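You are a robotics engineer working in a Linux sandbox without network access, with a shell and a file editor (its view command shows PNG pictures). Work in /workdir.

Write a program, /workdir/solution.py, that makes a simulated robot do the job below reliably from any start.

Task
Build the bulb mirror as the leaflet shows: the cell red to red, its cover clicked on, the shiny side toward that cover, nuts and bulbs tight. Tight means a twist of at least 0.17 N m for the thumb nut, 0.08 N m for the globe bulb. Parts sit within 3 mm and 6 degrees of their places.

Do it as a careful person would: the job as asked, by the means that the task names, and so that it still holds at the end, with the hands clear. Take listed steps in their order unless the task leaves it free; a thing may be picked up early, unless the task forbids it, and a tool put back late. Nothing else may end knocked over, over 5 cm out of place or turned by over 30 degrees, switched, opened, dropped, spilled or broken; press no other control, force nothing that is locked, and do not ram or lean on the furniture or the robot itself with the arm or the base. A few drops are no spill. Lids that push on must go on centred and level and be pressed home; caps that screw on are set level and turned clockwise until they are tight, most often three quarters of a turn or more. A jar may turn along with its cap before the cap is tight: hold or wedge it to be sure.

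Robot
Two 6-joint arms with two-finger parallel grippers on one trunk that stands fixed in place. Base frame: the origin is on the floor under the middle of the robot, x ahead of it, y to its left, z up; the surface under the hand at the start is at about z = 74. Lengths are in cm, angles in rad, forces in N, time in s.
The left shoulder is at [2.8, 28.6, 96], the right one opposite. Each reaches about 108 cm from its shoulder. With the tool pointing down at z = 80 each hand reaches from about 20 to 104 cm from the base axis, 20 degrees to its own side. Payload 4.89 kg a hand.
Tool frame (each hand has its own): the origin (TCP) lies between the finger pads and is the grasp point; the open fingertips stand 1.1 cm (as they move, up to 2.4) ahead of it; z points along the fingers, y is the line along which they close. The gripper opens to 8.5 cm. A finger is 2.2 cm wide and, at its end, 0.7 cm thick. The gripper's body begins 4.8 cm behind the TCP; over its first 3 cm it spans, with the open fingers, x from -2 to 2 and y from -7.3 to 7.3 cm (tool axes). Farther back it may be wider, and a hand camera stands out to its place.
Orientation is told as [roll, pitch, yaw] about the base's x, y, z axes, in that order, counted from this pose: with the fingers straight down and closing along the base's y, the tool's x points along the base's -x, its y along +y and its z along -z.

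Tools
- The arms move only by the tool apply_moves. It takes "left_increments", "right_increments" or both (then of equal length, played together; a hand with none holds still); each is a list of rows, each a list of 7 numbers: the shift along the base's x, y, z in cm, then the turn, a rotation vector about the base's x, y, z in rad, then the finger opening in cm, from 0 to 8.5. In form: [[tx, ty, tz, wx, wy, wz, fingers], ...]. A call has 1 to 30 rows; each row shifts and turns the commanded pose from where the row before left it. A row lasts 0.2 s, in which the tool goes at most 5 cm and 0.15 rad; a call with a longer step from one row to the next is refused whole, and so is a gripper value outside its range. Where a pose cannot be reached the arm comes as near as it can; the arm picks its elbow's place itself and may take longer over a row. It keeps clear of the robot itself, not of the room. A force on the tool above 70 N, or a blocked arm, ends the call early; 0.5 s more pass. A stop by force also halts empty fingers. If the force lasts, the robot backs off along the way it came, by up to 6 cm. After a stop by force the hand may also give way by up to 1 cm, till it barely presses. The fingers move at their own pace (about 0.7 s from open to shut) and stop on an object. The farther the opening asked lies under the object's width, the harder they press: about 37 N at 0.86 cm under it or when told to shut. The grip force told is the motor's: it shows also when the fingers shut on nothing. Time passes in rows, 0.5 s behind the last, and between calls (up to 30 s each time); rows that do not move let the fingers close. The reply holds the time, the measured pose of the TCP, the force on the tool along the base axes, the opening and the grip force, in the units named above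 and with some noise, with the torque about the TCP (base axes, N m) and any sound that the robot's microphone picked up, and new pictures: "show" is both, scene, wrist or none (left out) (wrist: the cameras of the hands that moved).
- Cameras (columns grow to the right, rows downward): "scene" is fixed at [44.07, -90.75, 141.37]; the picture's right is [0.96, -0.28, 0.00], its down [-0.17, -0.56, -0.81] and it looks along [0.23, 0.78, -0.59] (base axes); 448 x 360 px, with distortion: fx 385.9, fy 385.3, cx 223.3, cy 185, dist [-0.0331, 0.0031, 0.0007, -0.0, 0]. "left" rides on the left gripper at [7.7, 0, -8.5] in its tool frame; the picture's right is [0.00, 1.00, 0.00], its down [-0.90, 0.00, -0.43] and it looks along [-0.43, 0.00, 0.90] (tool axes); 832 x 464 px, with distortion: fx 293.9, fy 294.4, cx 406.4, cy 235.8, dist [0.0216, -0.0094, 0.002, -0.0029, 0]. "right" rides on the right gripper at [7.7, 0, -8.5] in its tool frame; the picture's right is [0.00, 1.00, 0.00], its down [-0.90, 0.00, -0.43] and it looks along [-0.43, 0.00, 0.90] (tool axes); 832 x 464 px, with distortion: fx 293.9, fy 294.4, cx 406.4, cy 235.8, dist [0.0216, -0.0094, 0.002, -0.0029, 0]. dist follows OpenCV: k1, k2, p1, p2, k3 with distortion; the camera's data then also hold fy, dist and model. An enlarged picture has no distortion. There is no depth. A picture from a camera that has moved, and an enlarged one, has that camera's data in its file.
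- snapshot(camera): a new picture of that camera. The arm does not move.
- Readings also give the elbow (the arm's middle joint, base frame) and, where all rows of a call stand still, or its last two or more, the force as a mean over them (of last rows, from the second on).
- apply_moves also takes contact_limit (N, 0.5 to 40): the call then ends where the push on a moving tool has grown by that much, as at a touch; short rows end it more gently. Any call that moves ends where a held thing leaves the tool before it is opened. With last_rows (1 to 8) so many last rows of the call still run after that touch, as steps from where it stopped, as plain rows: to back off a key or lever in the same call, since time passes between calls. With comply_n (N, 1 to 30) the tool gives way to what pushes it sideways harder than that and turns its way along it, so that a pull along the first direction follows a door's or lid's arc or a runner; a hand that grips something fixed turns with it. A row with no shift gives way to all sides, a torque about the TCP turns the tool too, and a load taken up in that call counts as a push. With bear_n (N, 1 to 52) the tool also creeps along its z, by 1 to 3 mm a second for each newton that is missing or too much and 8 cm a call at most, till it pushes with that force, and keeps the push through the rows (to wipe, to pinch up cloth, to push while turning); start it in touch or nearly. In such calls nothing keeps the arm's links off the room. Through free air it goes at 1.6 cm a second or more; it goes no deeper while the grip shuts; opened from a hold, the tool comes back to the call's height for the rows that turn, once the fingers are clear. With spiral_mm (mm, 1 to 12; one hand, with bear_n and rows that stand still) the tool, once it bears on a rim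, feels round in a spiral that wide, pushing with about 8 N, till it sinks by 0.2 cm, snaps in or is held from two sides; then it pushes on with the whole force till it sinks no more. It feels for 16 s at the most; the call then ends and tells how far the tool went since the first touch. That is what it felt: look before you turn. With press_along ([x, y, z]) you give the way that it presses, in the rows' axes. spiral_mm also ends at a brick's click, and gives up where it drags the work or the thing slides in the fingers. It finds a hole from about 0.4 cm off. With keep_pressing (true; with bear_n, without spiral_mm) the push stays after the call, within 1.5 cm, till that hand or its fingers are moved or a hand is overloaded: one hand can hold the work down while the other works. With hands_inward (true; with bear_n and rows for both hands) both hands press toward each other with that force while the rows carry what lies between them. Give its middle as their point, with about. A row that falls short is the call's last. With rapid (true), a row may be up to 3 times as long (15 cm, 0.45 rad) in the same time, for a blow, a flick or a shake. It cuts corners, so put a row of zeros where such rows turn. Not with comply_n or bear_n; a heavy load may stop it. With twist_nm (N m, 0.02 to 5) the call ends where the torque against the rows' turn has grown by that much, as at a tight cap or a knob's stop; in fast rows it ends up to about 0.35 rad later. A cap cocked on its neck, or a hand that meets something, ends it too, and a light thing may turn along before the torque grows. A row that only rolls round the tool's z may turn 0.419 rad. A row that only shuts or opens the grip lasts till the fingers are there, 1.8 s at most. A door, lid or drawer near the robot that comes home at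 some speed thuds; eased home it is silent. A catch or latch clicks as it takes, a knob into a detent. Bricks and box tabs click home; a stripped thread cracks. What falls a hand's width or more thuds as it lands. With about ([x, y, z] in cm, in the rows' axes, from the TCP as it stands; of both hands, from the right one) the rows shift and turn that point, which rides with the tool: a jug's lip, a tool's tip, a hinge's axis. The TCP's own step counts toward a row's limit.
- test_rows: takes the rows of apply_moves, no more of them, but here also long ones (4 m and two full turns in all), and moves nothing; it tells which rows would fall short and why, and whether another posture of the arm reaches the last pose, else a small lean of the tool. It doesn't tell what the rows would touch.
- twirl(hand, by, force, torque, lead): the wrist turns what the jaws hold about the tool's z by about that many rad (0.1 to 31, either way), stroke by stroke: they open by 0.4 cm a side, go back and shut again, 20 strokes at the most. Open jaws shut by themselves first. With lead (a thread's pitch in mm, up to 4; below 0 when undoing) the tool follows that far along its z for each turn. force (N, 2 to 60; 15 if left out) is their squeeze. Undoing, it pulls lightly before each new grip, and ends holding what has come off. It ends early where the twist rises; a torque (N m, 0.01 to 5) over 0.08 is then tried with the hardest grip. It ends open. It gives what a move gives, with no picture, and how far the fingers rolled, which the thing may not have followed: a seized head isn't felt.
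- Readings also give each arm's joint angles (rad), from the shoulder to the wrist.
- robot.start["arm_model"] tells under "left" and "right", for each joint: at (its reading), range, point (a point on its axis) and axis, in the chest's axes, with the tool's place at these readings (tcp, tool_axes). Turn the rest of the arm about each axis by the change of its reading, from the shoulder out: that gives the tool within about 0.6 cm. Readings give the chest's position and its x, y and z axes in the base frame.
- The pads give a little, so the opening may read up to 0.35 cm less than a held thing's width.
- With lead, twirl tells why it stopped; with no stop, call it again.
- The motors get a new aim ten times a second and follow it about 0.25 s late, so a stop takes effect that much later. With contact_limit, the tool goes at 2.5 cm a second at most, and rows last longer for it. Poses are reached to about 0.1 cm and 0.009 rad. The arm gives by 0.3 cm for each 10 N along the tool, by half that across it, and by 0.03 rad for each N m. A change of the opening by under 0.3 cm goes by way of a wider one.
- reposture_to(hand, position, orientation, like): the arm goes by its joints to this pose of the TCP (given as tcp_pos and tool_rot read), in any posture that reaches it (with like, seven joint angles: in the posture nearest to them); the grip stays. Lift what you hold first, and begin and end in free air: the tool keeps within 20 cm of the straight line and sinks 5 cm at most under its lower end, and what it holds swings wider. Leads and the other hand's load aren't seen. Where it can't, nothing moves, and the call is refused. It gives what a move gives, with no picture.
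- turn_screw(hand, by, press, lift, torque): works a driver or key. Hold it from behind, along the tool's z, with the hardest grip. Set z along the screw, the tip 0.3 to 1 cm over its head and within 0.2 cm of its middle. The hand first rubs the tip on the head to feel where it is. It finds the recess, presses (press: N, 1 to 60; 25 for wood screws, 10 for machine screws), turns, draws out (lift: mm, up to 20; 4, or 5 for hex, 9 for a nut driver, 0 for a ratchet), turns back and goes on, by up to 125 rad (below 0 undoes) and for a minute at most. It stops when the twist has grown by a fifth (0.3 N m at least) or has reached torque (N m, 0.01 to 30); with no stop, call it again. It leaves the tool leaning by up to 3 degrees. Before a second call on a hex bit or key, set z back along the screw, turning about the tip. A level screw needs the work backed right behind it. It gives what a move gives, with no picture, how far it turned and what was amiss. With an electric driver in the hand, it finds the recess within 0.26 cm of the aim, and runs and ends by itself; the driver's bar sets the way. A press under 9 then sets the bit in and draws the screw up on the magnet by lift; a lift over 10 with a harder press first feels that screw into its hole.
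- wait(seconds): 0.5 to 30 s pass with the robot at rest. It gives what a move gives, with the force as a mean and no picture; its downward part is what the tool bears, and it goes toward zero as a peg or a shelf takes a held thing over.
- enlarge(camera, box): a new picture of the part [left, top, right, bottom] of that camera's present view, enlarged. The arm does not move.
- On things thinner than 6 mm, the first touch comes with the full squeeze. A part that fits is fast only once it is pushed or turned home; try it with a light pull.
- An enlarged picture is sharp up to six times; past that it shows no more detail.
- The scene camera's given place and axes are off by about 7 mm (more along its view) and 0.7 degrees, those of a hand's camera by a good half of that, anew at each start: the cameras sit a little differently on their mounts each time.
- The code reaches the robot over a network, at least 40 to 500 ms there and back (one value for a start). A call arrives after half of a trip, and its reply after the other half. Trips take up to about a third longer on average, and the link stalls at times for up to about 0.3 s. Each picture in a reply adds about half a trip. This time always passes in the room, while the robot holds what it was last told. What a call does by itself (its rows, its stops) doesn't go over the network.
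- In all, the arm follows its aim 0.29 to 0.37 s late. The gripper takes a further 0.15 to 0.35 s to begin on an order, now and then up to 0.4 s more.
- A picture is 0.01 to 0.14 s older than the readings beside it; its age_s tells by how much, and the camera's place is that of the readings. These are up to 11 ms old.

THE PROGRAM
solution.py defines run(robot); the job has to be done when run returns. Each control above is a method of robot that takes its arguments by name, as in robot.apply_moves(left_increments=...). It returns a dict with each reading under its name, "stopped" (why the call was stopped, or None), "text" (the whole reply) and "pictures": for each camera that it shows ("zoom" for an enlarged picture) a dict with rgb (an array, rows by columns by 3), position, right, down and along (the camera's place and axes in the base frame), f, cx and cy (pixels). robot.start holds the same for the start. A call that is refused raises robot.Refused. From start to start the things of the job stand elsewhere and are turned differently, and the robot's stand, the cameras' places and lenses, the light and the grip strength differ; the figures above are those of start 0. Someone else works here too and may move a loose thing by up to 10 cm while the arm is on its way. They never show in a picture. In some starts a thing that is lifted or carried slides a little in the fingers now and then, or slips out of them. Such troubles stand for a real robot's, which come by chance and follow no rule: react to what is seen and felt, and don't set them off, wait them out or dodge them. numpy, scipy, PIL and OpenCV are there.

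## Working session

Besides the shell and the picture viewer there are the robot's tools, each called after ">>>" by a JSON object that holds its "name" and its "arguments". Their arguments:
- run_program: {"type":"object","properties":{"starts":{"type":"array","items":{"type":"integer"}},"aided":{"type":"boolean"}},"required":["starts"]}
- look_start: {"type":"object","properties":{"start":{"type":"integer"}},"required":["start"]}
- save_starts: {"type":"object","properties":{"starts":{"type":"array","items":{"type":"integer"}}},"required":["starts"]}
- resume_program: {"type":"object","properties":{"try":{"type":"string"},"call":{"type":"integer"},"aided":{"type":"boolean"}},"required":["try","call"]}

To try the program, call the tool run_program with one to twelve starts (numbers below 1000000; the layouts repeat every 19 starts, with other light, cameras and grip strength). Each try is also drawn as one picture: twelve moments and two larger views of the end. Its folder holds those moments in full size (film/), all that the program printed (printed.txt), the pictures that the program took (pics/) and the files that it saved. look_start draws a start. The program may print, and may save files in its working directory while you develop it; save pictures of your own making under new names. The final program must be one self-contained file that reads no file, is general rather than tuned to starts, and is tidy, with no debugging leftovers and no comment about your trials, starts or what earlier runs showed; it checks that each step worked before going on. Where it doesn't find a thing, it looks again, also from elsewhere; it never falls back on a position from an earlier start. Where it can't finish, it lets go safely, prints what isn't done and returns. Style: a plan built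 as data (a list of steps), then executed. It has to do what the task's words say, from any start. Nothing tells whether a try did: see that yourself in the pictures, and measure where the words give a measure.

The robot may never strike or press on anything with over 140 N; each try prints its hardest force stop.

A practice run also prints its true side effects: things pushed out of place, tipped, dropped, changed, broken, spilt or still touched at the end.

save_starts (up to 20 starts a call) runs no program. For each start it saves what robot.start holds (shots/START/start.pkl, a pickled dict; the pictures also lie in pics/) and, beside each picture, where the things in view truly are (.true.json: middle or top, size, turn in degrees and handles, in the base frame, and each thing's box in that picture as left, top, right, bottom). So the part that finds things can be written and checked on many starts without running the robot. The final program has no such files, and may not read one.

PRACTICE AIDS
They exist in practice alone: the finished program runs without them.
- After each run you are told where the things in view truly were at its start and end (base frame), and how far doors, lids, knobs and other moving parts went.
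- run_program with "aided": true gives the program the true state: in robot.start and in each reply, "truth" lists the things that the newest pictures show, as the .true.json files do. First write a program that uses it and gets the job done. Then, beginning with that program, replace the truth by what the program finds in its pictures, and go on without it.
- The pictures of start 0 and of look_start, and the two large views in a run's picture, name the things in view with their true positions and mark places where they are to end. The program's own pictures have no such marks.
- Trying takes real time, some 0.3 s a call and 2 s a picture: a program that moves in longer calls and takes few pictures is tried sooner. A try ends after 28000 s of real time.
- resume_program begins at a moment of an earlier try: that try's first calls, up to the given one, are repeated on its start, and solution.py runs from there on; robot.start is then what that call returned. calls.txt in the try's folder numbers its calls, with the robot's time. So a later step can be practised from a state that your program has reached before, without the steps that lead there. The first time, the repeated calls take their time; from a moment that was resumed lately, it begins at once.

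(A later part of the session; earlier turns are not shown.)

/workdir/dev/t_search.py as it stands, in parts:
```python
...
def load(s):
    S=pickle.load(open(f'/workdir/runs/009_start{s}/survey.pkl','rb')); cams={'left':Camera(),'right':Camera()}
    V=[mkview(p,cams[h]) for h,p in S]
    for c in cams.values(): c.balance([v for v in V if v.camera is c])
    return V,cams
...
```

```bash
cd /workdir; cat dev/build.py dev/lib.py dev/ed.py dev/t_scene.py dev/t_search.py dev/t_post.py dev/tab.py dev/xp.py; cat solution.py
```

```text
import glob,sys
def source(upto='z'): return ''.join(open(f).read() for f in sorted(glob.glob('/workdir/src/*.py')) if f.split('/')[-1][0]<=upto).rstrip()+'\n'
if __name__=='__main__':
    s=source()
    if len(sys.argv)>1:
        open('/workdir/dev/prog.py','w').write(s)
        s=s+'\n\n'+open(f'/workdir/dev/{sys.argv[1]}.py').read()
    open('/workdir/solution.py','w').write(s); compile(s,'solution.py','exec'); print(len(s.splitlines()),'lines')
import sys,json,pickle,time,glob,os; sys.path.insert(0,'/workdir/dev')
import build; open('/workdir/tmp/cur.py','w').write(build.source()); sys.path.insert(0,'/workdir/tmp')
from cur import *
np.set_printoptions(precision=2,suppress=True,linewidth=200)
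def truth(s):
    T={}
    for c in ['scene','left','right']:
        for t in json.load(open(f'/workdir/shots/{s%19}/pics/000_{c}.true.json'))['things']: T[(t['name'],tuple(t['centre']))]=t
    return list(T.values())
MOUNT0=frame([7.68,0,-8.48],np.array([[0,1,0],[-.9023,0,-.4311],[-.4311,0,.9023]]).T)
def mkview(pic,cam,w=8.5):
    v=View(pic,cam,None); v.robot=Solids([(gripper_model(w),v.told@inverse(MOUNT0))]); return v
def overlay(view,groups,others=None):
    im=np.ascontiguousarray(view.rgb[...,::-1]).copy(); allt=[t for g in groups for t in g]+list(others or [])
    for g in groups:
        e=measure_edges(view,g,solids_of([t for t in allt if t not in g]),.1)
        for u,ok in zip(view.project(e.points),e.matched): cv2.circle(im,tuple(int(a) for a in np.round(u*8)),8,(0,255,0) if ok else (0,0,255),-1,cv2.LINE_AA,3)
    return im
def sheet(ims,out,cols=2,w=832):
    ims=[cv2.resize(i,(w,int(w*464/832)),interpolation=cv2.INTER_AREA) for i in ims]
    while len(ims)%cols: ims.append(ims[0]*0)
    cv2.imwrite(out,np.vstack([np.hstack(ims[i:i+cols]) for i in range(0,len(ims),cols)]))
def yaw(p): return np.degrees(np.arctan2(p[1,0],p[0,0]))
def sub(f,a,b,n=1):
    f='/workdir/src/'+f if '/' not in f else f
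    s=open(f).read(); assert s.count(a)>=1,(f,a[:60]); assert n==0 or s.count(a)==n,(f,a[:60],s.count(a)); open(f,'w').write(s.replace(a,b))
def cut(f,a,z,b):
    f='/workdir/src/'+f if '/' not in f else f
    s=open(f).read(); i=s.index(a); j=s.index(z,i) if z else len(s); open(f,'w').write(s[:i]+b+s[j:])
from t_search import *
import cur
for s in map(int,sys.argv[1:]):
    t0=time.time(); V,cams=load(s); S=Scene(); S.find_table(V); A=S.chart(V); S.find_furniture(A); t1=time.time(); ok=S.find_foot(A); t2=time.time()
    calibrate(S.foot,V,S.solids(S.built),(1,.7,.5,.3,.2,.2)); A=S.chart(V); S.find_furniture(A); t3=time.time()
    for kind,n in((COVER,1),(PANEL,1),(POST,2),(BAR,1),(CELL,1),(BULB,3),(NUT,2)): S.find_parts(kind,A,n)
    T=truth(s); NAMES['mirror panel']=PANEL; NAMES['frame tray']=FRAME_TRAY; o=''
    for t in S.things:
        o0=o
        sk=t.skin(); c=(sk.min(0)+sk.max(0))/2
        if t.kind is LEAFLET: c=carry(t.pose@turned(EX,30),[0,9.65,13.3])
        tr=min([u for u in T if NAMES[u['name']] is t.kind],key=lambda u:norm(u['centre']-c),default=None); oth=S.solids([t])
        o+=f" | {t.kind.name[-5:]} {np.divide(*edge_tally([t],V,oth)):.2f}/{colour_share([t],V,oth):.2f}"
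        if tr:
            o+=f" d{norm(tr['centre']-c):.1f}"
            if t.kind.alike is not ANY_SPIN: o+=f" y{(yaw(t.pose)-tr['yaw']+180)%360-180:.0f}"
            if t.kind in(NUT,BULB,BAR,COVER): o+=f" t{np.degrees(angle_between(t.pose[:3,2],EZ)):.0f}/{tr['tilt']}"
        if tr and norm(tr['centre']-c)<.7 and (t.kind not in(POST,PANEL,FOOT,BULB_TRAY,FRAME_TRAY) or abs((yaw(t.pose)-tr['yaw']+180)%360-180)<8) and (t.kind not in(NUT,BAR,COVER) or abs(np.degrees(angle_between(t.pose[:3,2],EZ))-tr['tilt'])<9): o=o0
    print('==',s,len(S.things),np.round([t1-t0,t2-t1,t3-t2,time.time()-t3]),o)
    sheet([overlay(v,[[t] for t in S.things]) for v in V[2:6]],f'/workdir/tmp/s{s}.png')
from lib import *
NAMES={'mirror foot':FOOT,'bulb tray':BULB_TRAY,'frame tray':FRAME_TRAY,'grooved post':POST,'light bar':BAR,'battery cover':COVER,'battery cell':CELL,'globe bulb':BULB,'thumb nut':NUT,'mirror leaflet':LEAFLET}
def load(s):
    S=pickle.load(open(f'/workdir/runs/009_start{s}/survey.pkl','rb')); cams={'left':Camera(),'right':Camera()}
    V=[mkview(p,cams[h]) for h,p in S]
    for c in cams.values(): c.balance([v for v in V if v.camera is c])
    return V,cams
if __name__=='__main__':
  for s in map(int,sys.argv[1:]):
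    t0=time.time(); V,cams=load(s); A=Atlas(V,(25,-72),(112,66)); print('==',s,[c.table_tone for c in cams.values()],round(time.time()-t0,1)); T=truth(s); known=[]
    for kind,n in((LEAFLET,1),(FOOT,1),(BULB_TRAY,2),(POST,2),(BAR,1),(COVER,1),(CELL,1),(BULB,3),(NUT,2)):
        t0=time.time(); res=[]
        for rest in kind.rests[:kind.usual]:
            p=lying(kind,rest,TABLE+(.25 if kind.holds else 0))
            res+=[(sc,ch@p) for sc,ch in A.search([Thing(kind,p)],known,range(0,360,6 if kind in(FOOT,LEAFLET,BAR,BULB_TRAY) else 15),n+2)]
        res.sort(key=lambda r:-r[0]); tr=[np.array(t['centre'][:2]) for t in T if NAMES.get(t['name']) is kind or('tray' in t['name'] and kind is BULB_TRAY)]
        print(kind.name.ljust(10),' '.join(f"{sc:.2f}({min([norm(Thing(kind,p).middle[:2]-c) for c in tr]+[99]):.1f})" for sc,p in res),f'{time.time()-t0:.1f}s',(Thing(kind,res[0][1]).middle,yaw(res[0][1]).round()) if kind is LEAFLET else '')
        known+=[Thing(kind,p) for _,p in res[:n if kind is not BULB else 0]]
from t_search import *
import cur
def prep(s):
    V,cams=load(s); S=Scene(); f=f'/workdir/tmp/prep{s}.pkl'; K={k.name:k for k in(LEAFLET,BULB_TRAY,FRAME_TRAY,FOOT)}
    if not os.path.exists(f):
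        S.find_table(V); A=S.chart(V); S.find_furniture(A); S.find_foot(A); calibrate(S.foot,V,S.solids(S.built),(1,.7,.5,.3,.2,.2)); A=S.chart(V); S.find_furniture(A)
        pickle.dump((S.low,S.high,[(t.kind.name,t.pose) for t in S.things],{h:c.correction for h,c in cams.items()}),open(f,'wb'))
    S.low,S.high,T,C=pickle.load(open(f,'rb')); T=[Thing(K[n],p) for n,p in T]; S.furniture,S.built=T[:-1],T[-1:]
    for h in C: cams[h].correction=C[h]
    return V,S,S.chart(V)
if __name__=='__main__':
  for s in map(int,sys.argv[2:]):
    V,S,A=prep(s); kind=getattr(cur,sys.argv[1]); tr=[t for t in truth(s) if NAMES.get(t['name']) is kind]; print(s,[(t['centre'],t['yaw']) for t in tr])
    p=lying(kind,UPRIGHT,TABLE+.25)
    for sc,ch in A.search([Thing(kind,p)],S.things,range(0,360,12 if kind is POST else 5),len(tr)+2):
        t0=time.time(); r,q=best_reading(kind,ch@p,V,S.solids(),LOOSE*[1,1,.5,.5,.5,1.5],.6,1)
        print(f'  {sc:.2f}',ch[:2,3],round(yaw(ch)),'->',Thing(kind,q).middle,round(yaw(q)),f'tilt {np.degrees(angle_between(q[:3,2],EZ)):.0f} e{r.edges:.2f} c{r.colour:.2f} {time.time()-t0:.1f}s')
import json,pickle,sys,numpy as np
for s in map(int,sys.argv[1:]):
    T={}
    for c in ['scene','left','right']:
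        for t in json.load(open(f'shots/{s}/pics/000_{c}.true.json'))['things']:
            T[(t['name'],tuple(t['centre']))]=t
    st=pickle.load(open(f'shots/{s}/start.pkl','rb'))
    print('== start',s,'L',st['left_tcp_pos'],'R',st['right_tcp_pos'],'scene',st['scene']['position'] if 'scene' in st else st['pictures']['scene']['position'], st['chest position'])
    for k in sorted(T):
        t=T[k]; print('  ',t['name'].ljust(15),t['centre'],t['yaw'],t['tilt'],t['foot_top_z'], t['size'] if s==0 or 'leaf' in t['name'] else '',{a:b for a,b in t.items() if a not in('name','centre','yaw','tilt','foot_top_z','size','box')} or '')
import numpy as np, os, sys, pickle, time, cv2
from scipy.spatial.transform import Rotation as Rot
R0=np.diag([-1.,1,-1])
def pose(r,h): return np.array(r[h+'_tcp_pos']), Rot.from_euler('xyz',r[h+'_tool_rot']).as_matrix()@R0
def D(yaw=0,pitch=0,roll=0): return Rot.from_euler('xyz',[roll,pitch,yaw],degrees=True).as_matrix()@R0
def proj(pic,P):
    d=np.array(P,float)-pic['position']; z=d@pic['along']
    return np.stack([pic['cx']+pic['f']*(d@pic['right'])/z, pic['cy']+pic['f']*(d@pic['down'])/z],-1)
class B:
    def __init__(s,robot):
        s.r=robot; s.cmd={h:pose(robot.start,h) for h in('left','right')}; s.g={h:min(8.5,robot.start[h+'_grip_width']) for h in('left','right')}; s.last=robot.start
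    def rows(s,h,p,R,step=4.5):
        p0,Ra=s.cmd[h]; d=np.array(p)-p0; w=Rot.from_matrix(R@Ra.T).as_rotvec()
        n=int(max(1,np.ceil(np.linalg.norm(d)/step),np.ceil(np.linalg.norm(w)/.14)))
        return [[*(d/n),*(w/n),s.g[h]]]*n
    def go(s,h,p,R=None,g=None,show='none',step=4.5,quiet=False,**k):
        if R is None: R=s.cmd[h][1]
        if g is not None: s.g[h]=g
        rows=s.rows(h,p,R,step)
        for i in range(0,len(rows),30):
            r=s.r.apply_moves(**{h+'_increments':rows[i:i+30]},show=show,**k)
            if r['stopped']: break
        s.cmd[h]=(np.array(p,float),R) if not r['stopped'] else pose(r,h); s.last=r
        if not quiet: s.pr(h,r,np.round(p,2))
        return r
    def pr(s,h,r,tag=''):
        ex={k:v for k,v in r.items() if not k.startswith(('left','right','chest','truth','text','pictures','time_s','stopped'))}
        print(h,tag,'->',r[h+'_tcp_pos'],r[h+'_tool_rot'],'F',r[h+'_force'],'M',r[h+'_moment'],'w',r[h+'_grip_width'],r[h+'_finger_force'],'t',r['time_s'],r['stopped'] or '',ex or '')
    def grip(s,h,g,**k): return s.go(h,s.cmd[h][0],g=g,**k)
    def zoom(s,h,P,rad,name=None):
        pic=s.r.snapshot(camera=h)['pictures'][h] if s.pic is None else s.pic
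        u=proj(pic,P); r=pic['f']*rad/((np.array(P)-pic['position'])@pic['along'])
        box=[max(0,u[0]-r*1.79),max(0,u[1]-r),min(831,u[0]+r*1.79),min(463,u[1]+r)]
        z=s.r.enlarge(camera=h,box=[int(b) for b in box])['pictures']['zoom']
        if name: pickle.dump(z,open(name+'.pkl','wb')); cv2.imwrite(name+'.png',z['rgb'][...,::-1])
        return z
    def view(s,h,P,R,dist,side=0):
        "put the camera so that P is at dist along its axis"
        along=R@np.array([-.431,0,.902]); dn=R@np.array([-.902,0,-.431])
        cam=np.array(P)-dist*(along*np.cos(side)+dn*np.sin(side))
        r=s.go(h,cam-R@np.array([7.7,0,-8.5]),R,show='wrist'); s.pic=r['pictures'][h]; return r
    def to(s,h,p,R=None,fix=1,**k):
        R=s.cmd[h][1] if R is None else R
        r=s.go(h,p,R,quiet=True,**k)
        for _ in range(fix):
            s.cmd[h]=pose(r,h); r=s.go(h,p,R,quiet=True)
        s.pr(h,r,np.round(p,2)); return r
    def via(s,h,p,R,z=103,**k):
        q=s.cmd[h][0]; s.go(h,[q[0],q[1],z],quiet=True); s.go(h,[p[0],p[1],z],R,quiet=True); return s.to(h,p,R,**k)
    def down(s,h,d,lim,step=.4,**k):
        r=s.go(h,s.cmd[h][0]-[0,0,d],step=step,contact_limit=lim,**k); return r
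    def bear(s,h,n,rows=6,**k):
        r=s.r.apply_moves(**{h+'_increments':[[0]*6+[s.g[h]]]*rows},bear_n=n,**k); s.cmd[h]=pose(r,h); s.pr(h,r,f'bear {n} {k}'); return r
    def snap(s,h,name):
        p=s.r.snapshot(camera=h)['pictures'][h]; s.pic=p; cv2.imwrite(name+'.png',p['rgb'][...,::-1]); pickle.dump(p,open(name+'.pkl','wb'))
    def side(s,P,rad,name):
        pic=s.r.snapshot(camera='scene')['pictures']['scene'] if not hasattr(s,'sc') else s.sc; s.sc=pic
        u=proj(pic,P); r=pic['f']*rad/((np.array(P)-pic['position'])@pic['along'])
        z=s.r.enlarge(camera='scene',box=[int(u[0]-r*1.24),int(u[1]-r),int(u[0]+r*1.24),int(u[1]+r)])['pictures']['zoom']; cv2.imwrite(name+'.png',z['rgb'][...,::-1])
def log():
    sys.stdout=open('log.txt','w',buffering=1)
import sys; sys.path.insert(0,'/workdir/dev')
from xp import *
import json
def F(x,y,z): return np.array([60.463+y,6.98-x,74+z])
NUT=[t['centre'] for c in('scene','left','right') for t in json.load(open(f'/workdir/shots/2/pics/000_{c}.true.json'))['things'] if t['name']=='thumb nut' and abs(t['centre'][0]-61.8)>1][0]
def run(robot):
    log(); b=B(robot); L,R='left','right'
    def mv(rows,tag,**k):
        r=robot.apply_moves(right_increments=rows,**k); b.pr(R,r,tag+f" j7={r['right_joint angles'][6]}"); b.cmd[R]=pose(r,R); b.last=r; return r
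    def roll(a,g,lead,rate,tag,still=0,**k):
        n=max(1,int(np.ceil(abs(a)/rate))); return mv([[0,0,-lead*a/n/6.283,0,0,-a/n,g]]*n+[[0]*6+[g]]*still,tag,**k)
    def j7(): return b.last['right_joint angles'][6]
    def centre(P,z,g):
        Rr=b.cmd[R][1]; b.g[R]=g; b.go(R,[*P[:2],z],D(np.degrees(np.arctan2(-Rr[1,0],-Rr[0,0]))),quiet=True)
    mv([[0]*6+[2.3]],'shut'); print(b.last['text'])
    for i in range(24):
        r=roll(.06,2.3,0,.03,'fine',8)
        if i==0: print(r['text'])
        if r['right_moment'][2]>.22: break
    mv([[0]*6+[4.5]],'open'); b.g[R]=4.5; b.snap(R,'b3'); b.go(R,F(0,2,28))
    b.via(R,[NUT[0],NUT[1],82],D(90),z=102); b.to(R,[NUT[0],NUT[1],NUT[2]-.63+2.75]); b.grip(R,0); b.snap(R,'n0')
    b.via(R,F(10,2,16.3+2.75+.5),D(90),z=102); b.snap(R,'n1')
    for dx,dy in[(0,0),(.1,0),(-.1,0),(0,.1),(0,-.1),(.1,.1),(-.1,.1),(.1,-.1),(-.1,-.1),(.2,0),(-.2,0)]:
        b.go(R,F(10+dx,2+dy,16.3+2.75+.3),D(90)); r=b.down(R,1.5,3,step=.15)
        if r['right_tcp_pos'][2]<74+16.3+2.75-.4: break
    else: return
    b.grip(R,3.6); b.snap(R,'n2'); z=74+15.6+2.7
    for i in range(10):
        roll(-2.8-j7(),3.3,0,.41,'back',2); centre(F(10,2,0),z,3.3); mv([[0]*6+[2.2]],'shut')
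        r=roll(2.8-j7(),2.2,.1,.41,'turn',2,twist_nm=.07); z=max(z-.089,74+14.97+2.7); mv([[0]*6+[3.3]],'open')
        if r['stopped'] and i>3: break
    roll(-1.5-j7(),3.3,0,.41,'back',2); centre(F(10,2,0),z,3.3); b.snap(R,'n3'); mv([[0]*6+[0]],'shut')
    for i in range(40):
        r=roll(.06,0,0,.03,'fine',8)
        if r['right_moment'][2]>.5: break
    mv([[0]*6+[4.5]],'open'); b.g[R]=4.5; b.snap(R,'n4'); b.go(R,F(10,2,28))
```

```bash
cd /workdir; df -h . | tail -1; du -sh runs; ls runs/009_start0 runs/009_start0/pics | head -40; cat runs/009_start0/pics/*right.json | head -c 900; echo; tail -5 runs/008_start2/calls.txt; python - <<'E'
import pickle,json
st=pickle.load(open('shots/0/start.pkl','rb')); print({k:(v if k not in('pictures','arm_model','text') else '...') for k,v in st.items()}); print({k:v for k,v in st['pictures']['left'].items() if k!='rgb'})
import glob
for s in range(19):
    T={}
    for c in ['scene','left','right']:
        for t in json.load(open(f'shots/{s}/pics/000_{c}.true.json'))['things']: T[(t['name'],tuple(t['centre']))]=t
    print(s,len(T),[(t['name'][-5:],t['tilt']) for t in T.values() if t['tilt']>3 and 'cell' not in t['name']])
print(list(T.values())[:3])
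E
```

```text
/dev/vda        252G  2.0G   80G   3% /
451M	runs
runs/009_start0:
calls.txt
film
film.png
log.txt
pics
printed.txt
solution.py
survey.pkl

runs/009_start0/pics:
000_left.json
000_left.png
000_right.json
000_right.png
000_scene.json
000_scene.png
001_left.json
001_left.png
001_right.json
001_right.png
002_left.json
002_left.png
002_right.json
002_right.png
004_left.json
004_left.png
004_right.json
004_right.png
005_left.json
005_left.png
005_right.json
005_right.png
{"position": [46.97, -29.07, 110.36], "right": [0.0005, 1.0, 0.001], "down": [0.9021, -0.0009, 0.4316], "along": [0.4316, 0.0007, -0.9021], "f": 293.9, "cx": 406.4, "cy": 235.8, "fy": 294.4, "dist": [0.0216, -0.0094, 0.002, -0.0029, 0], "model": "radial", "age_s": 0.037}{"position": [39.15, -9.72, 121.07], "right": [0.0015, 1.0, 0.0004], "down": [0.9349, -0.0014, 0.3548], "along": [0.3548, -0.0001, -0.9349], "f": 293.9, "cx": 406.4, "cy": 235.8, "fy": 294.4, "dist": [0.0216, -0.0094, 0.002, -0.0029, 0], "model": "radial", "age_s": 0.032}{"position": [65.05, -9.96, 121.07], "right": [0.0013, 1.0, 0.0001], "down": [0.9349, -0.0012, 0.3549], "along": [0.3549, -0.0003, -0.9349], "f": 293.9, "cx": 406.4, "cy": 235.8, "fy": 294.4, "dist": [0.0216, -0.0094, 0.002, -0.0029, 0], "model": "radial", "age_s": 0.041}{"position": [65.42, -43.98, 121.04], "right": [0.0009, 1.0, 0.0005], "down": [0.9348
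225 490.1 s apply_moves
226 491.3 s apply_moves
227 493.0 s apply_moves
228 495.5 s apply_moves
229 497.1 s apply_moves
{'stopped': None, 'text': '...', 'time_s': 0.0, 'left_tcp_pos': [58.57, 15.65, 104.39], 'left_tool_rot': [0.0, 0.0, 0.0], 'left_force': [0.3, -0.6, 0.0], 'left_moment': [-0.01, 0.0, -0.02], 'left_grip_width': 8.52, 'left_finger_force': 0.0, 'left_joint angles': [0.236, 0.215, 0.0, 1.585, 1.801, 1.571, 0.236], 'left_elbow': [14.63, 39.03, 137.4], 'right_tcp_pos': [54.65, -29.09, 101.91], 'right_tool_rot': [0.0, 0.0, 0.0], 'right_force': [-0.6, -0.4, 0.4], 'right_moment': [0.02, 0.02, 0.01], 'right_grip_width': 8.51, 'right_finger_force': 0.0, 'right_joint angles': [-0.01, 0.031, 0.0, 1.861, 1.892, 1.571, -0.01], 'right_elbow': [7.21, -41.57, 138.3], 'chest position': [-0.01, 0.01, 96.0], 'chest axes': [[1.0, 0.0, 0.0], [0.0, 1.0, 0.0], [0.0, 0.0, 1.0]], 'pictures': '...', 'arm_model': '...'}
{'position': array([ 50.85,  15.64, 112.88]), 'right': array([2.e-04, 1.e+00, 3.e-04]), 'down': array([ 9.023e-01, -3.000e-04,  4.311e-01]), 'along': array([ 4.311e-01,  3.000e-04, -9.023e-01]), 'f': 293.9, 'cx': 406.4, 'cy': 235.8, 'fy': 294.4, 'dist': array([ 0.0216, -0.0094,  0.002 , -0.0029,  0.    ]), 'model': 'radial', 'age_s': 0.024}
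0 14 [('t bar', 18)]
1 15 [('t bar', 6)]
2 15 [('t bar', 10), ('b nut', 20)]
3 15 [('t bar', 6)]
4 15 [('t bar', 6)]
5 15 [('t bar', 7)]
6 15 []
7 14 []
8 15 [('t bar', 4), (' bulb', 75)]
9 15 []
10 15 [('t bar', 4)]
11 15 [('t bar', 6), ('b nut', 4)]
12 15 []
13 15 [(' bulb', 81)]
14 15 [('t bar', 18), ('b nut', 21)]
15 15 [('t bar', 4)]
16 15 []
17 15 [('t bar', 4), ('b nut', 4)]
18 15 [('t bar', 14), ('b nut', 19)]
[{'name': 'mirror foot', 'centre': [64.6, -7.3, 82.2], 'size': [23.6, 9.0, 16.3], 'yaw': -82.0, 'tilt': 0, 'foot_top_z': [74.0, 90.3], 'box': [504, 146, 830, 291]}, {'name': 'grooved post', 'centre': [67.4, 29.9, 80.0], 'size': [2.4, 2.0, 11.0], 'yaw': 178.0, 'tilt': 0, 'foot_top_z': [74.5, 85.5]}, {'name': 'grooved post', 'centre': [67.1, 15.9, 80.0], 'size': [2.4, 2.0, 11.0], 'yaw': 178.0, 'tilt': 0, 'foot_top_z': [74.5, 85.5], 'box': [753, 206, 847, 259]}]
```

```bash
cd /workdir; grep -n -i -E "turn|back|shut|twist" runs/008_start2/log.txt | cut -c1-220 | tail -40; (time python dev/t_scene.py 0 8) 2>&1 | tail
```

```text
12:right shut j7=-2.8 -> [62.46, -3.06, 92.17] [0.002, -0.007, -3.077] F [0.9, -1.0, 0.3] M [0.01, 0.0, 0.0] w 2.23 0.0 t 254.1  
13:right turn j7=2.796 -> [62.5, -2.96, 92.21] [-0.002, -0.002, -2.387] F [0.2, 0.2, -0.7] M [0.02, 0.03, -0.04] w 2.23 0.0 t 259.4  
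15:right back j7=-2.798 -> [62.55, -2.92, 92.21] [0.002, -0.005, -3.077] F [0.1, 0.3, 0.4] M [0.0, -0.02, -0.02] w 3.44 0.0 t 265.3  
16:right shut j7=-2.796 -> [62.45, -3.04, 92.19] [0.002, 0.004, -3.079] F [-0.3, -0.5, 0.3] M [0.0, 0.01, -0.03] w 2.21 0.0 t 268.2  
17:right turn j7=2.798 -> [62.45, -3.04, 92.3] [-0.005, 0.004, -2.391] F [-0.4, -0.3, 0.4] M [0.0, -0.01, -0.01] w 2.21 0.0 t 273.4  
19:right back j7=-2.794 -> [62.44, -3.07, 92.2] [0.002, 0.0, -3.08] F [0.1, 0.6, -0.2] M [-0.01, 0.0, 0.01] w 3.45 0.0 t 279.4  
20:right shut j7=-2.796 -> [62.43, -2.99, 92.21] [-0.007, 0.002, -3.082] F [0.2, -0.2, -0.3] M [-0.02, 0.0, 0.02] w 2.25 0.0 t 282.3  
21:right turn j7=2.803 -> [62.43, -3.02, 92.2] [-0.003, 0.0, -2.395] F [-1.0, 0.8, 0.2] M [-0.01, -0.01, 0.02] w 2.25 0.2 t 287.6  
23:right back j7=-2.798 -> [62.39, -3.0, 92.23] [0.0, 0.003, -3.077] F [-0.2, 0.0, -0.2] M [-0.01, 0.02, 0.03] w 3.44 0.1 t 293.3  
24:right shut j7=-2.798 -> [62.52, -3.07, 92.21] [0.0, 0.003, -3.079] F [0.4, 0.7, -0.8] M [0.03, 0.01, -0.01] w 2.24 0.0 t 296.3  
25:right turn j7=2.803 -> [62.53, -3.03, 92.21] [-0.002, -0.006, -2.396] F [-0.5, 0.4, 0.8] M [-0.03, 0.01, 0.02] w 2.24 0.0 t 301.5  
27:right back j7=-2.8 -> [62.49, -3.06, 92.18] [0.0, -0.002, -3.077] F [-0.2, -0.1, 0.0] M [-0.01, 0.01, 0.0] w 3.44 0.0 t 307.4  
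28:right shut j7=-2.8 -> [62.49, -3.06, 92.19] [0.0, -0.002, -3.077] F [0.4, -0.4, -0.1] M [-0.01, 0.0, 0.02] w 2.23 0.0 t 310.3  
29:right turn j7=2.796 -> [62.46, -2.97, 92.21] [-0.005, -0.002, -2.389] F [0.5, 0.1, -0.2] M [-0.02, -0.02, 0.01] w 2.23 0.1 t 315.6  
31:right back j7=-2.798 -> [62.45, -3.01, 92.23] [-0.005, 0.002, -3.079] F [-0.5, -0.7, -0.8] M [-0.02, -0.02, 0.02] w 3.43 0.1 t 321.5  
32:right shut j7=-2.794 -> [62.46, -2.99, 92.22] [0.004, 0.0, -3.081] F [0.1, 0.1, -0.3] M [0.02, 0.02, 0.0] w 2.23 0.0 t 324.4  
33:right turn j7=2.798 -> [62.52, -3.0, 92.21] [-0.002, -0.002, -2.389] F [0.2, 0.4, 0.0] M [-0.03, 0.02, 0.04] w 2.23 0.0 t 329.7  
35:right back j7=-2.796 -> [62.52, -2.98, 92.21] [0.003, -0.003, -3.079] F [0.2, 0.6, 0.3] M [0.03, 0.0, 0.03] w 3.45 0.0 t 335.7  
36:right shut j7=-2.798 -> [62.4, -3.09, 92.22] [-0.005, 0.005, -3.081] F [-0.6, 0.2, -0.6] M [0.0, 0.03, 0.01] w 2.21 0.0 t 338.8  
37:right turn j7=2.798 -> [62.44, -3.07, 92.22] [-0.002, 0.0, -2.391] F [0.0, -0.3, 0.4] M [0.03, 0.0, -0.01] w 2.21 0.1 t 344.1  
39:right back j7=-2.794 -> [62.41, -3.04, 92.21] [0.002, 0.004, -3.08] F [1.1, 0.8, 1.0] M [-0.01, 0.0, 0.01] w 3.43 0.0 t 349.9  
40:right shut j7=-2.796 -> [62.51, -3.03, 92.21] [0.0, -0.005, -3.08] F [0.0, 0.7, 0.2] M [-0.02, 0.01, 0.03] w 2.24 0.0 t 353.0  
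41:right turn j7=2.796 -> [62.49, -3.02, 92.23] [-0.007, -0.002, -2.391] F [-1.0, 0.4, 0.0] M [0.0, -0.02, 0.03] w 2.24 0.1 t 358.3  
43:right back j7=-2.793 -> [62.48, -3.0, 92.21] [-0.002, -0.003, -3.084] F [0.0, -0.3, 0.4] M [0.01, 0.0, -0.01] w 3.42 0.1 t 364.3  
44:right shut j7=-2.791 -> [62.47, -3.0, 92.22] [-0.002, 0.005, -3.084] F [1.4, -0.3, 0.5] M [0.0, 0.0, 0.02] w 2.24 0.0 t 367.2  
45:right turn j7=2.793 -> [62.48, -3.02, 92.21] [-0.004, 0.0, -2.386] F [0.0, 0.2, -0.3] M [0.0, 0.0, 0.0] w 2.24 0.1 t 372.5  
47:right back j7=-0.995 -> [62.47, -3.06, 92.2] [0.0, -0.001, 1.401] F [-0.2, 0.5, -0.6] M [0.0, -0.01, 0.01] w 3.43 0.1 t 377.7  
48:right shut j7=-0.993 -> [62.47, -3.06, 92.2] [-0.002, -0.001, 1.399] F [0.7, -0.9, 1.0] M [0.01, -0.01, -0.02] w 0.57 27.9 t 379.5  
71:right back j7=-2.805 -> [62.47, 6.96, 94.31] [0.0, 0.002, -2.943] F [0.0, -0.4, -0.8] M [0.01, 0.0, -0.02] w 3.83 0.0 t 446.4  
72:right shut j7=-2.805 -> [62.47, 6.96, 94.32] [0.0, 0.002, -2.944] F [0.3, 0.9, -0.6] M [0.02, -0.02, -0.01] w 3.8 0.0 t 450.2  
73:right turn j7=2.8 -> [62.48, 6.96, 94.08] [0.0, 0.002, -2.267] F [0.1, -0.5, 0.4] M [0.01, 0.05, 0.02] w 2.77 4.4 t 455.4  
75:right back j7=-2.798 -> [62.46, 7.01, 94.08] [0.005, 0.0, -2.948] F [0.8, -0.2, 0.1] M [-0.03, -0.02, 0.0] w 3.81 0.0 t 461.4  
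76:right shut j7=-2.8 -> [62.46, 6.99, 94.09] [-0.002, 0.002, -2.95] F [0.0, -0.3, 0.2] M [-0.03, -0.02, -0.02] w 2.78 2.8 t 464.5  
77:right turn j7=2.794 -> [62.5, 6.94, 93.85] [-0.006, 0.002, -2.264] F [0.5, -0.5, 0.4] M [-0.01, 0.0, -0.02] w 2.78 3.4 t 469.8  
79:right back j7=-2.796 -> [62.5, 6.98, 93.98] [-0.002, 0.0, -2.955] F [0.1, 0.2, -0.2] M [0.04, 0.01, 0.03] w 3.79 0.1 t 475.7  
80:right shut j7=-2.794 -> [62.5, 6.97, 94.0] [-0.002, 0.0, -2.955] F [0.0, -0.7, -0.1] M [-0.01, -0.02, 0.04] w 2.76 2.7 t 478.7  
81:right turn j7=2.801 -> [62.46, 6.94, 93.72] [-0.002, 0.0, -2.269] F [-1.3, -0.6, 0.1] M [0.0, -0.03, -0.05] w 2.76 3.2 t 483.9  
83:right back j7=-2.801 -> [62.42, 6.97, 93.75] [0.0, 0.0, -2.948] F [-0.1, 0.0, 0.3] M [0.0, -0.04, -0.01] w 3.82 0.1 t 490.1  
84:right shut j7=-2.8 -> [62.43, 6.97, 93.75] [0.0, 0.0, -2.949] F [0.4, -0.6, -0.6] M [0.01, 0.01, -0.01] w 2.74 2.6 t 493.0  
85:right turn j7=-0.998 -> [62.44, 6.97, 93.68] [-0.001, 0.0, 1.534] F [0.7, 0.4, 0.1] M [0.01, -0.03, -0.03] w 2.74 2.9 t 495.5 stopped in row 8 (right hand): the torque grew by the amount asked; the commanded pose is n
== 0 15 [ 7.  4.  4. 25.]  | aflet 0.79/0.91 | cover 0.93/1.00 d0.3 y179 t177/0
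== 8 15 [ 6.  5.  3. 32.]  | bulb 0.91/0.76 d22.6 t85/0

real	1m28.259s
user	1m28.099s
sys	0m0.893s
```

```bash
cd /workdir; python dev/tab.py 8; grep -i bulb runs/009_start8/printed.txt | head
```

```text
== start 8 L [71.89, 24.79, 98.56] R [56.3, -26.03, 103.45] scene [ 17.63  13.71 217.45] [0.0, 0.01, 95.99]
   battery cell    [51.9, -20.0, 75.4] -90.0 11 [74.3, 76.5]  
   battery cover   [42.6, -33.0, 75.2] -95.0 0 [74.0, 76.5]  
   bulb tray       [58.5, -26.0, 75.0] -90.0 0 [74.0, 76.0]  
   frame tray      [59.4, 32.4, 75.7] -84.0 0 [74.0, 77.5]  
   globe bulb      [43.2, -23.8, 76.2] -32.0 0 [74.0, 78.5]  
   globe bulb      [59.8, -27.1, 76.7] 5.0 0 [74.5, 79.0]  
   globe bulb      [81.5, -34.5, 75.2] -96.0 75 [72.9, 77.5]  
   grooved post    [60.5, 39.6, 80.0] -174.0 0 [74.5, 85.5]  
   grooved post    [62.0, 25.6, 80.0] -174.0 0 [74.5, 85.5]  
   light bar       [52.4, 16.5, 76.4] -90.0 4 [74.0, 78.8]  
   mirror foot     [64.8, 0.3, 82.2] -75.0 0 [74.0, 90.3]  
   mirror leaflet  [86.1, 6.7, 87.3] -95.0 0 [74.0, 100.5] [42.0, 19.3, 26.5] 
   mirror panel    [68.6, 33.4, 79.9] -84.0 0 [74.5, 85.4]  
   thumb nut       [46.1, -7.2, 74.6] -2.0 0 [74.0, 75.3]  
   thumb nut       [55.3, -42.4, 74.6] 40.0 0 [74.0, 75.3]  
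```

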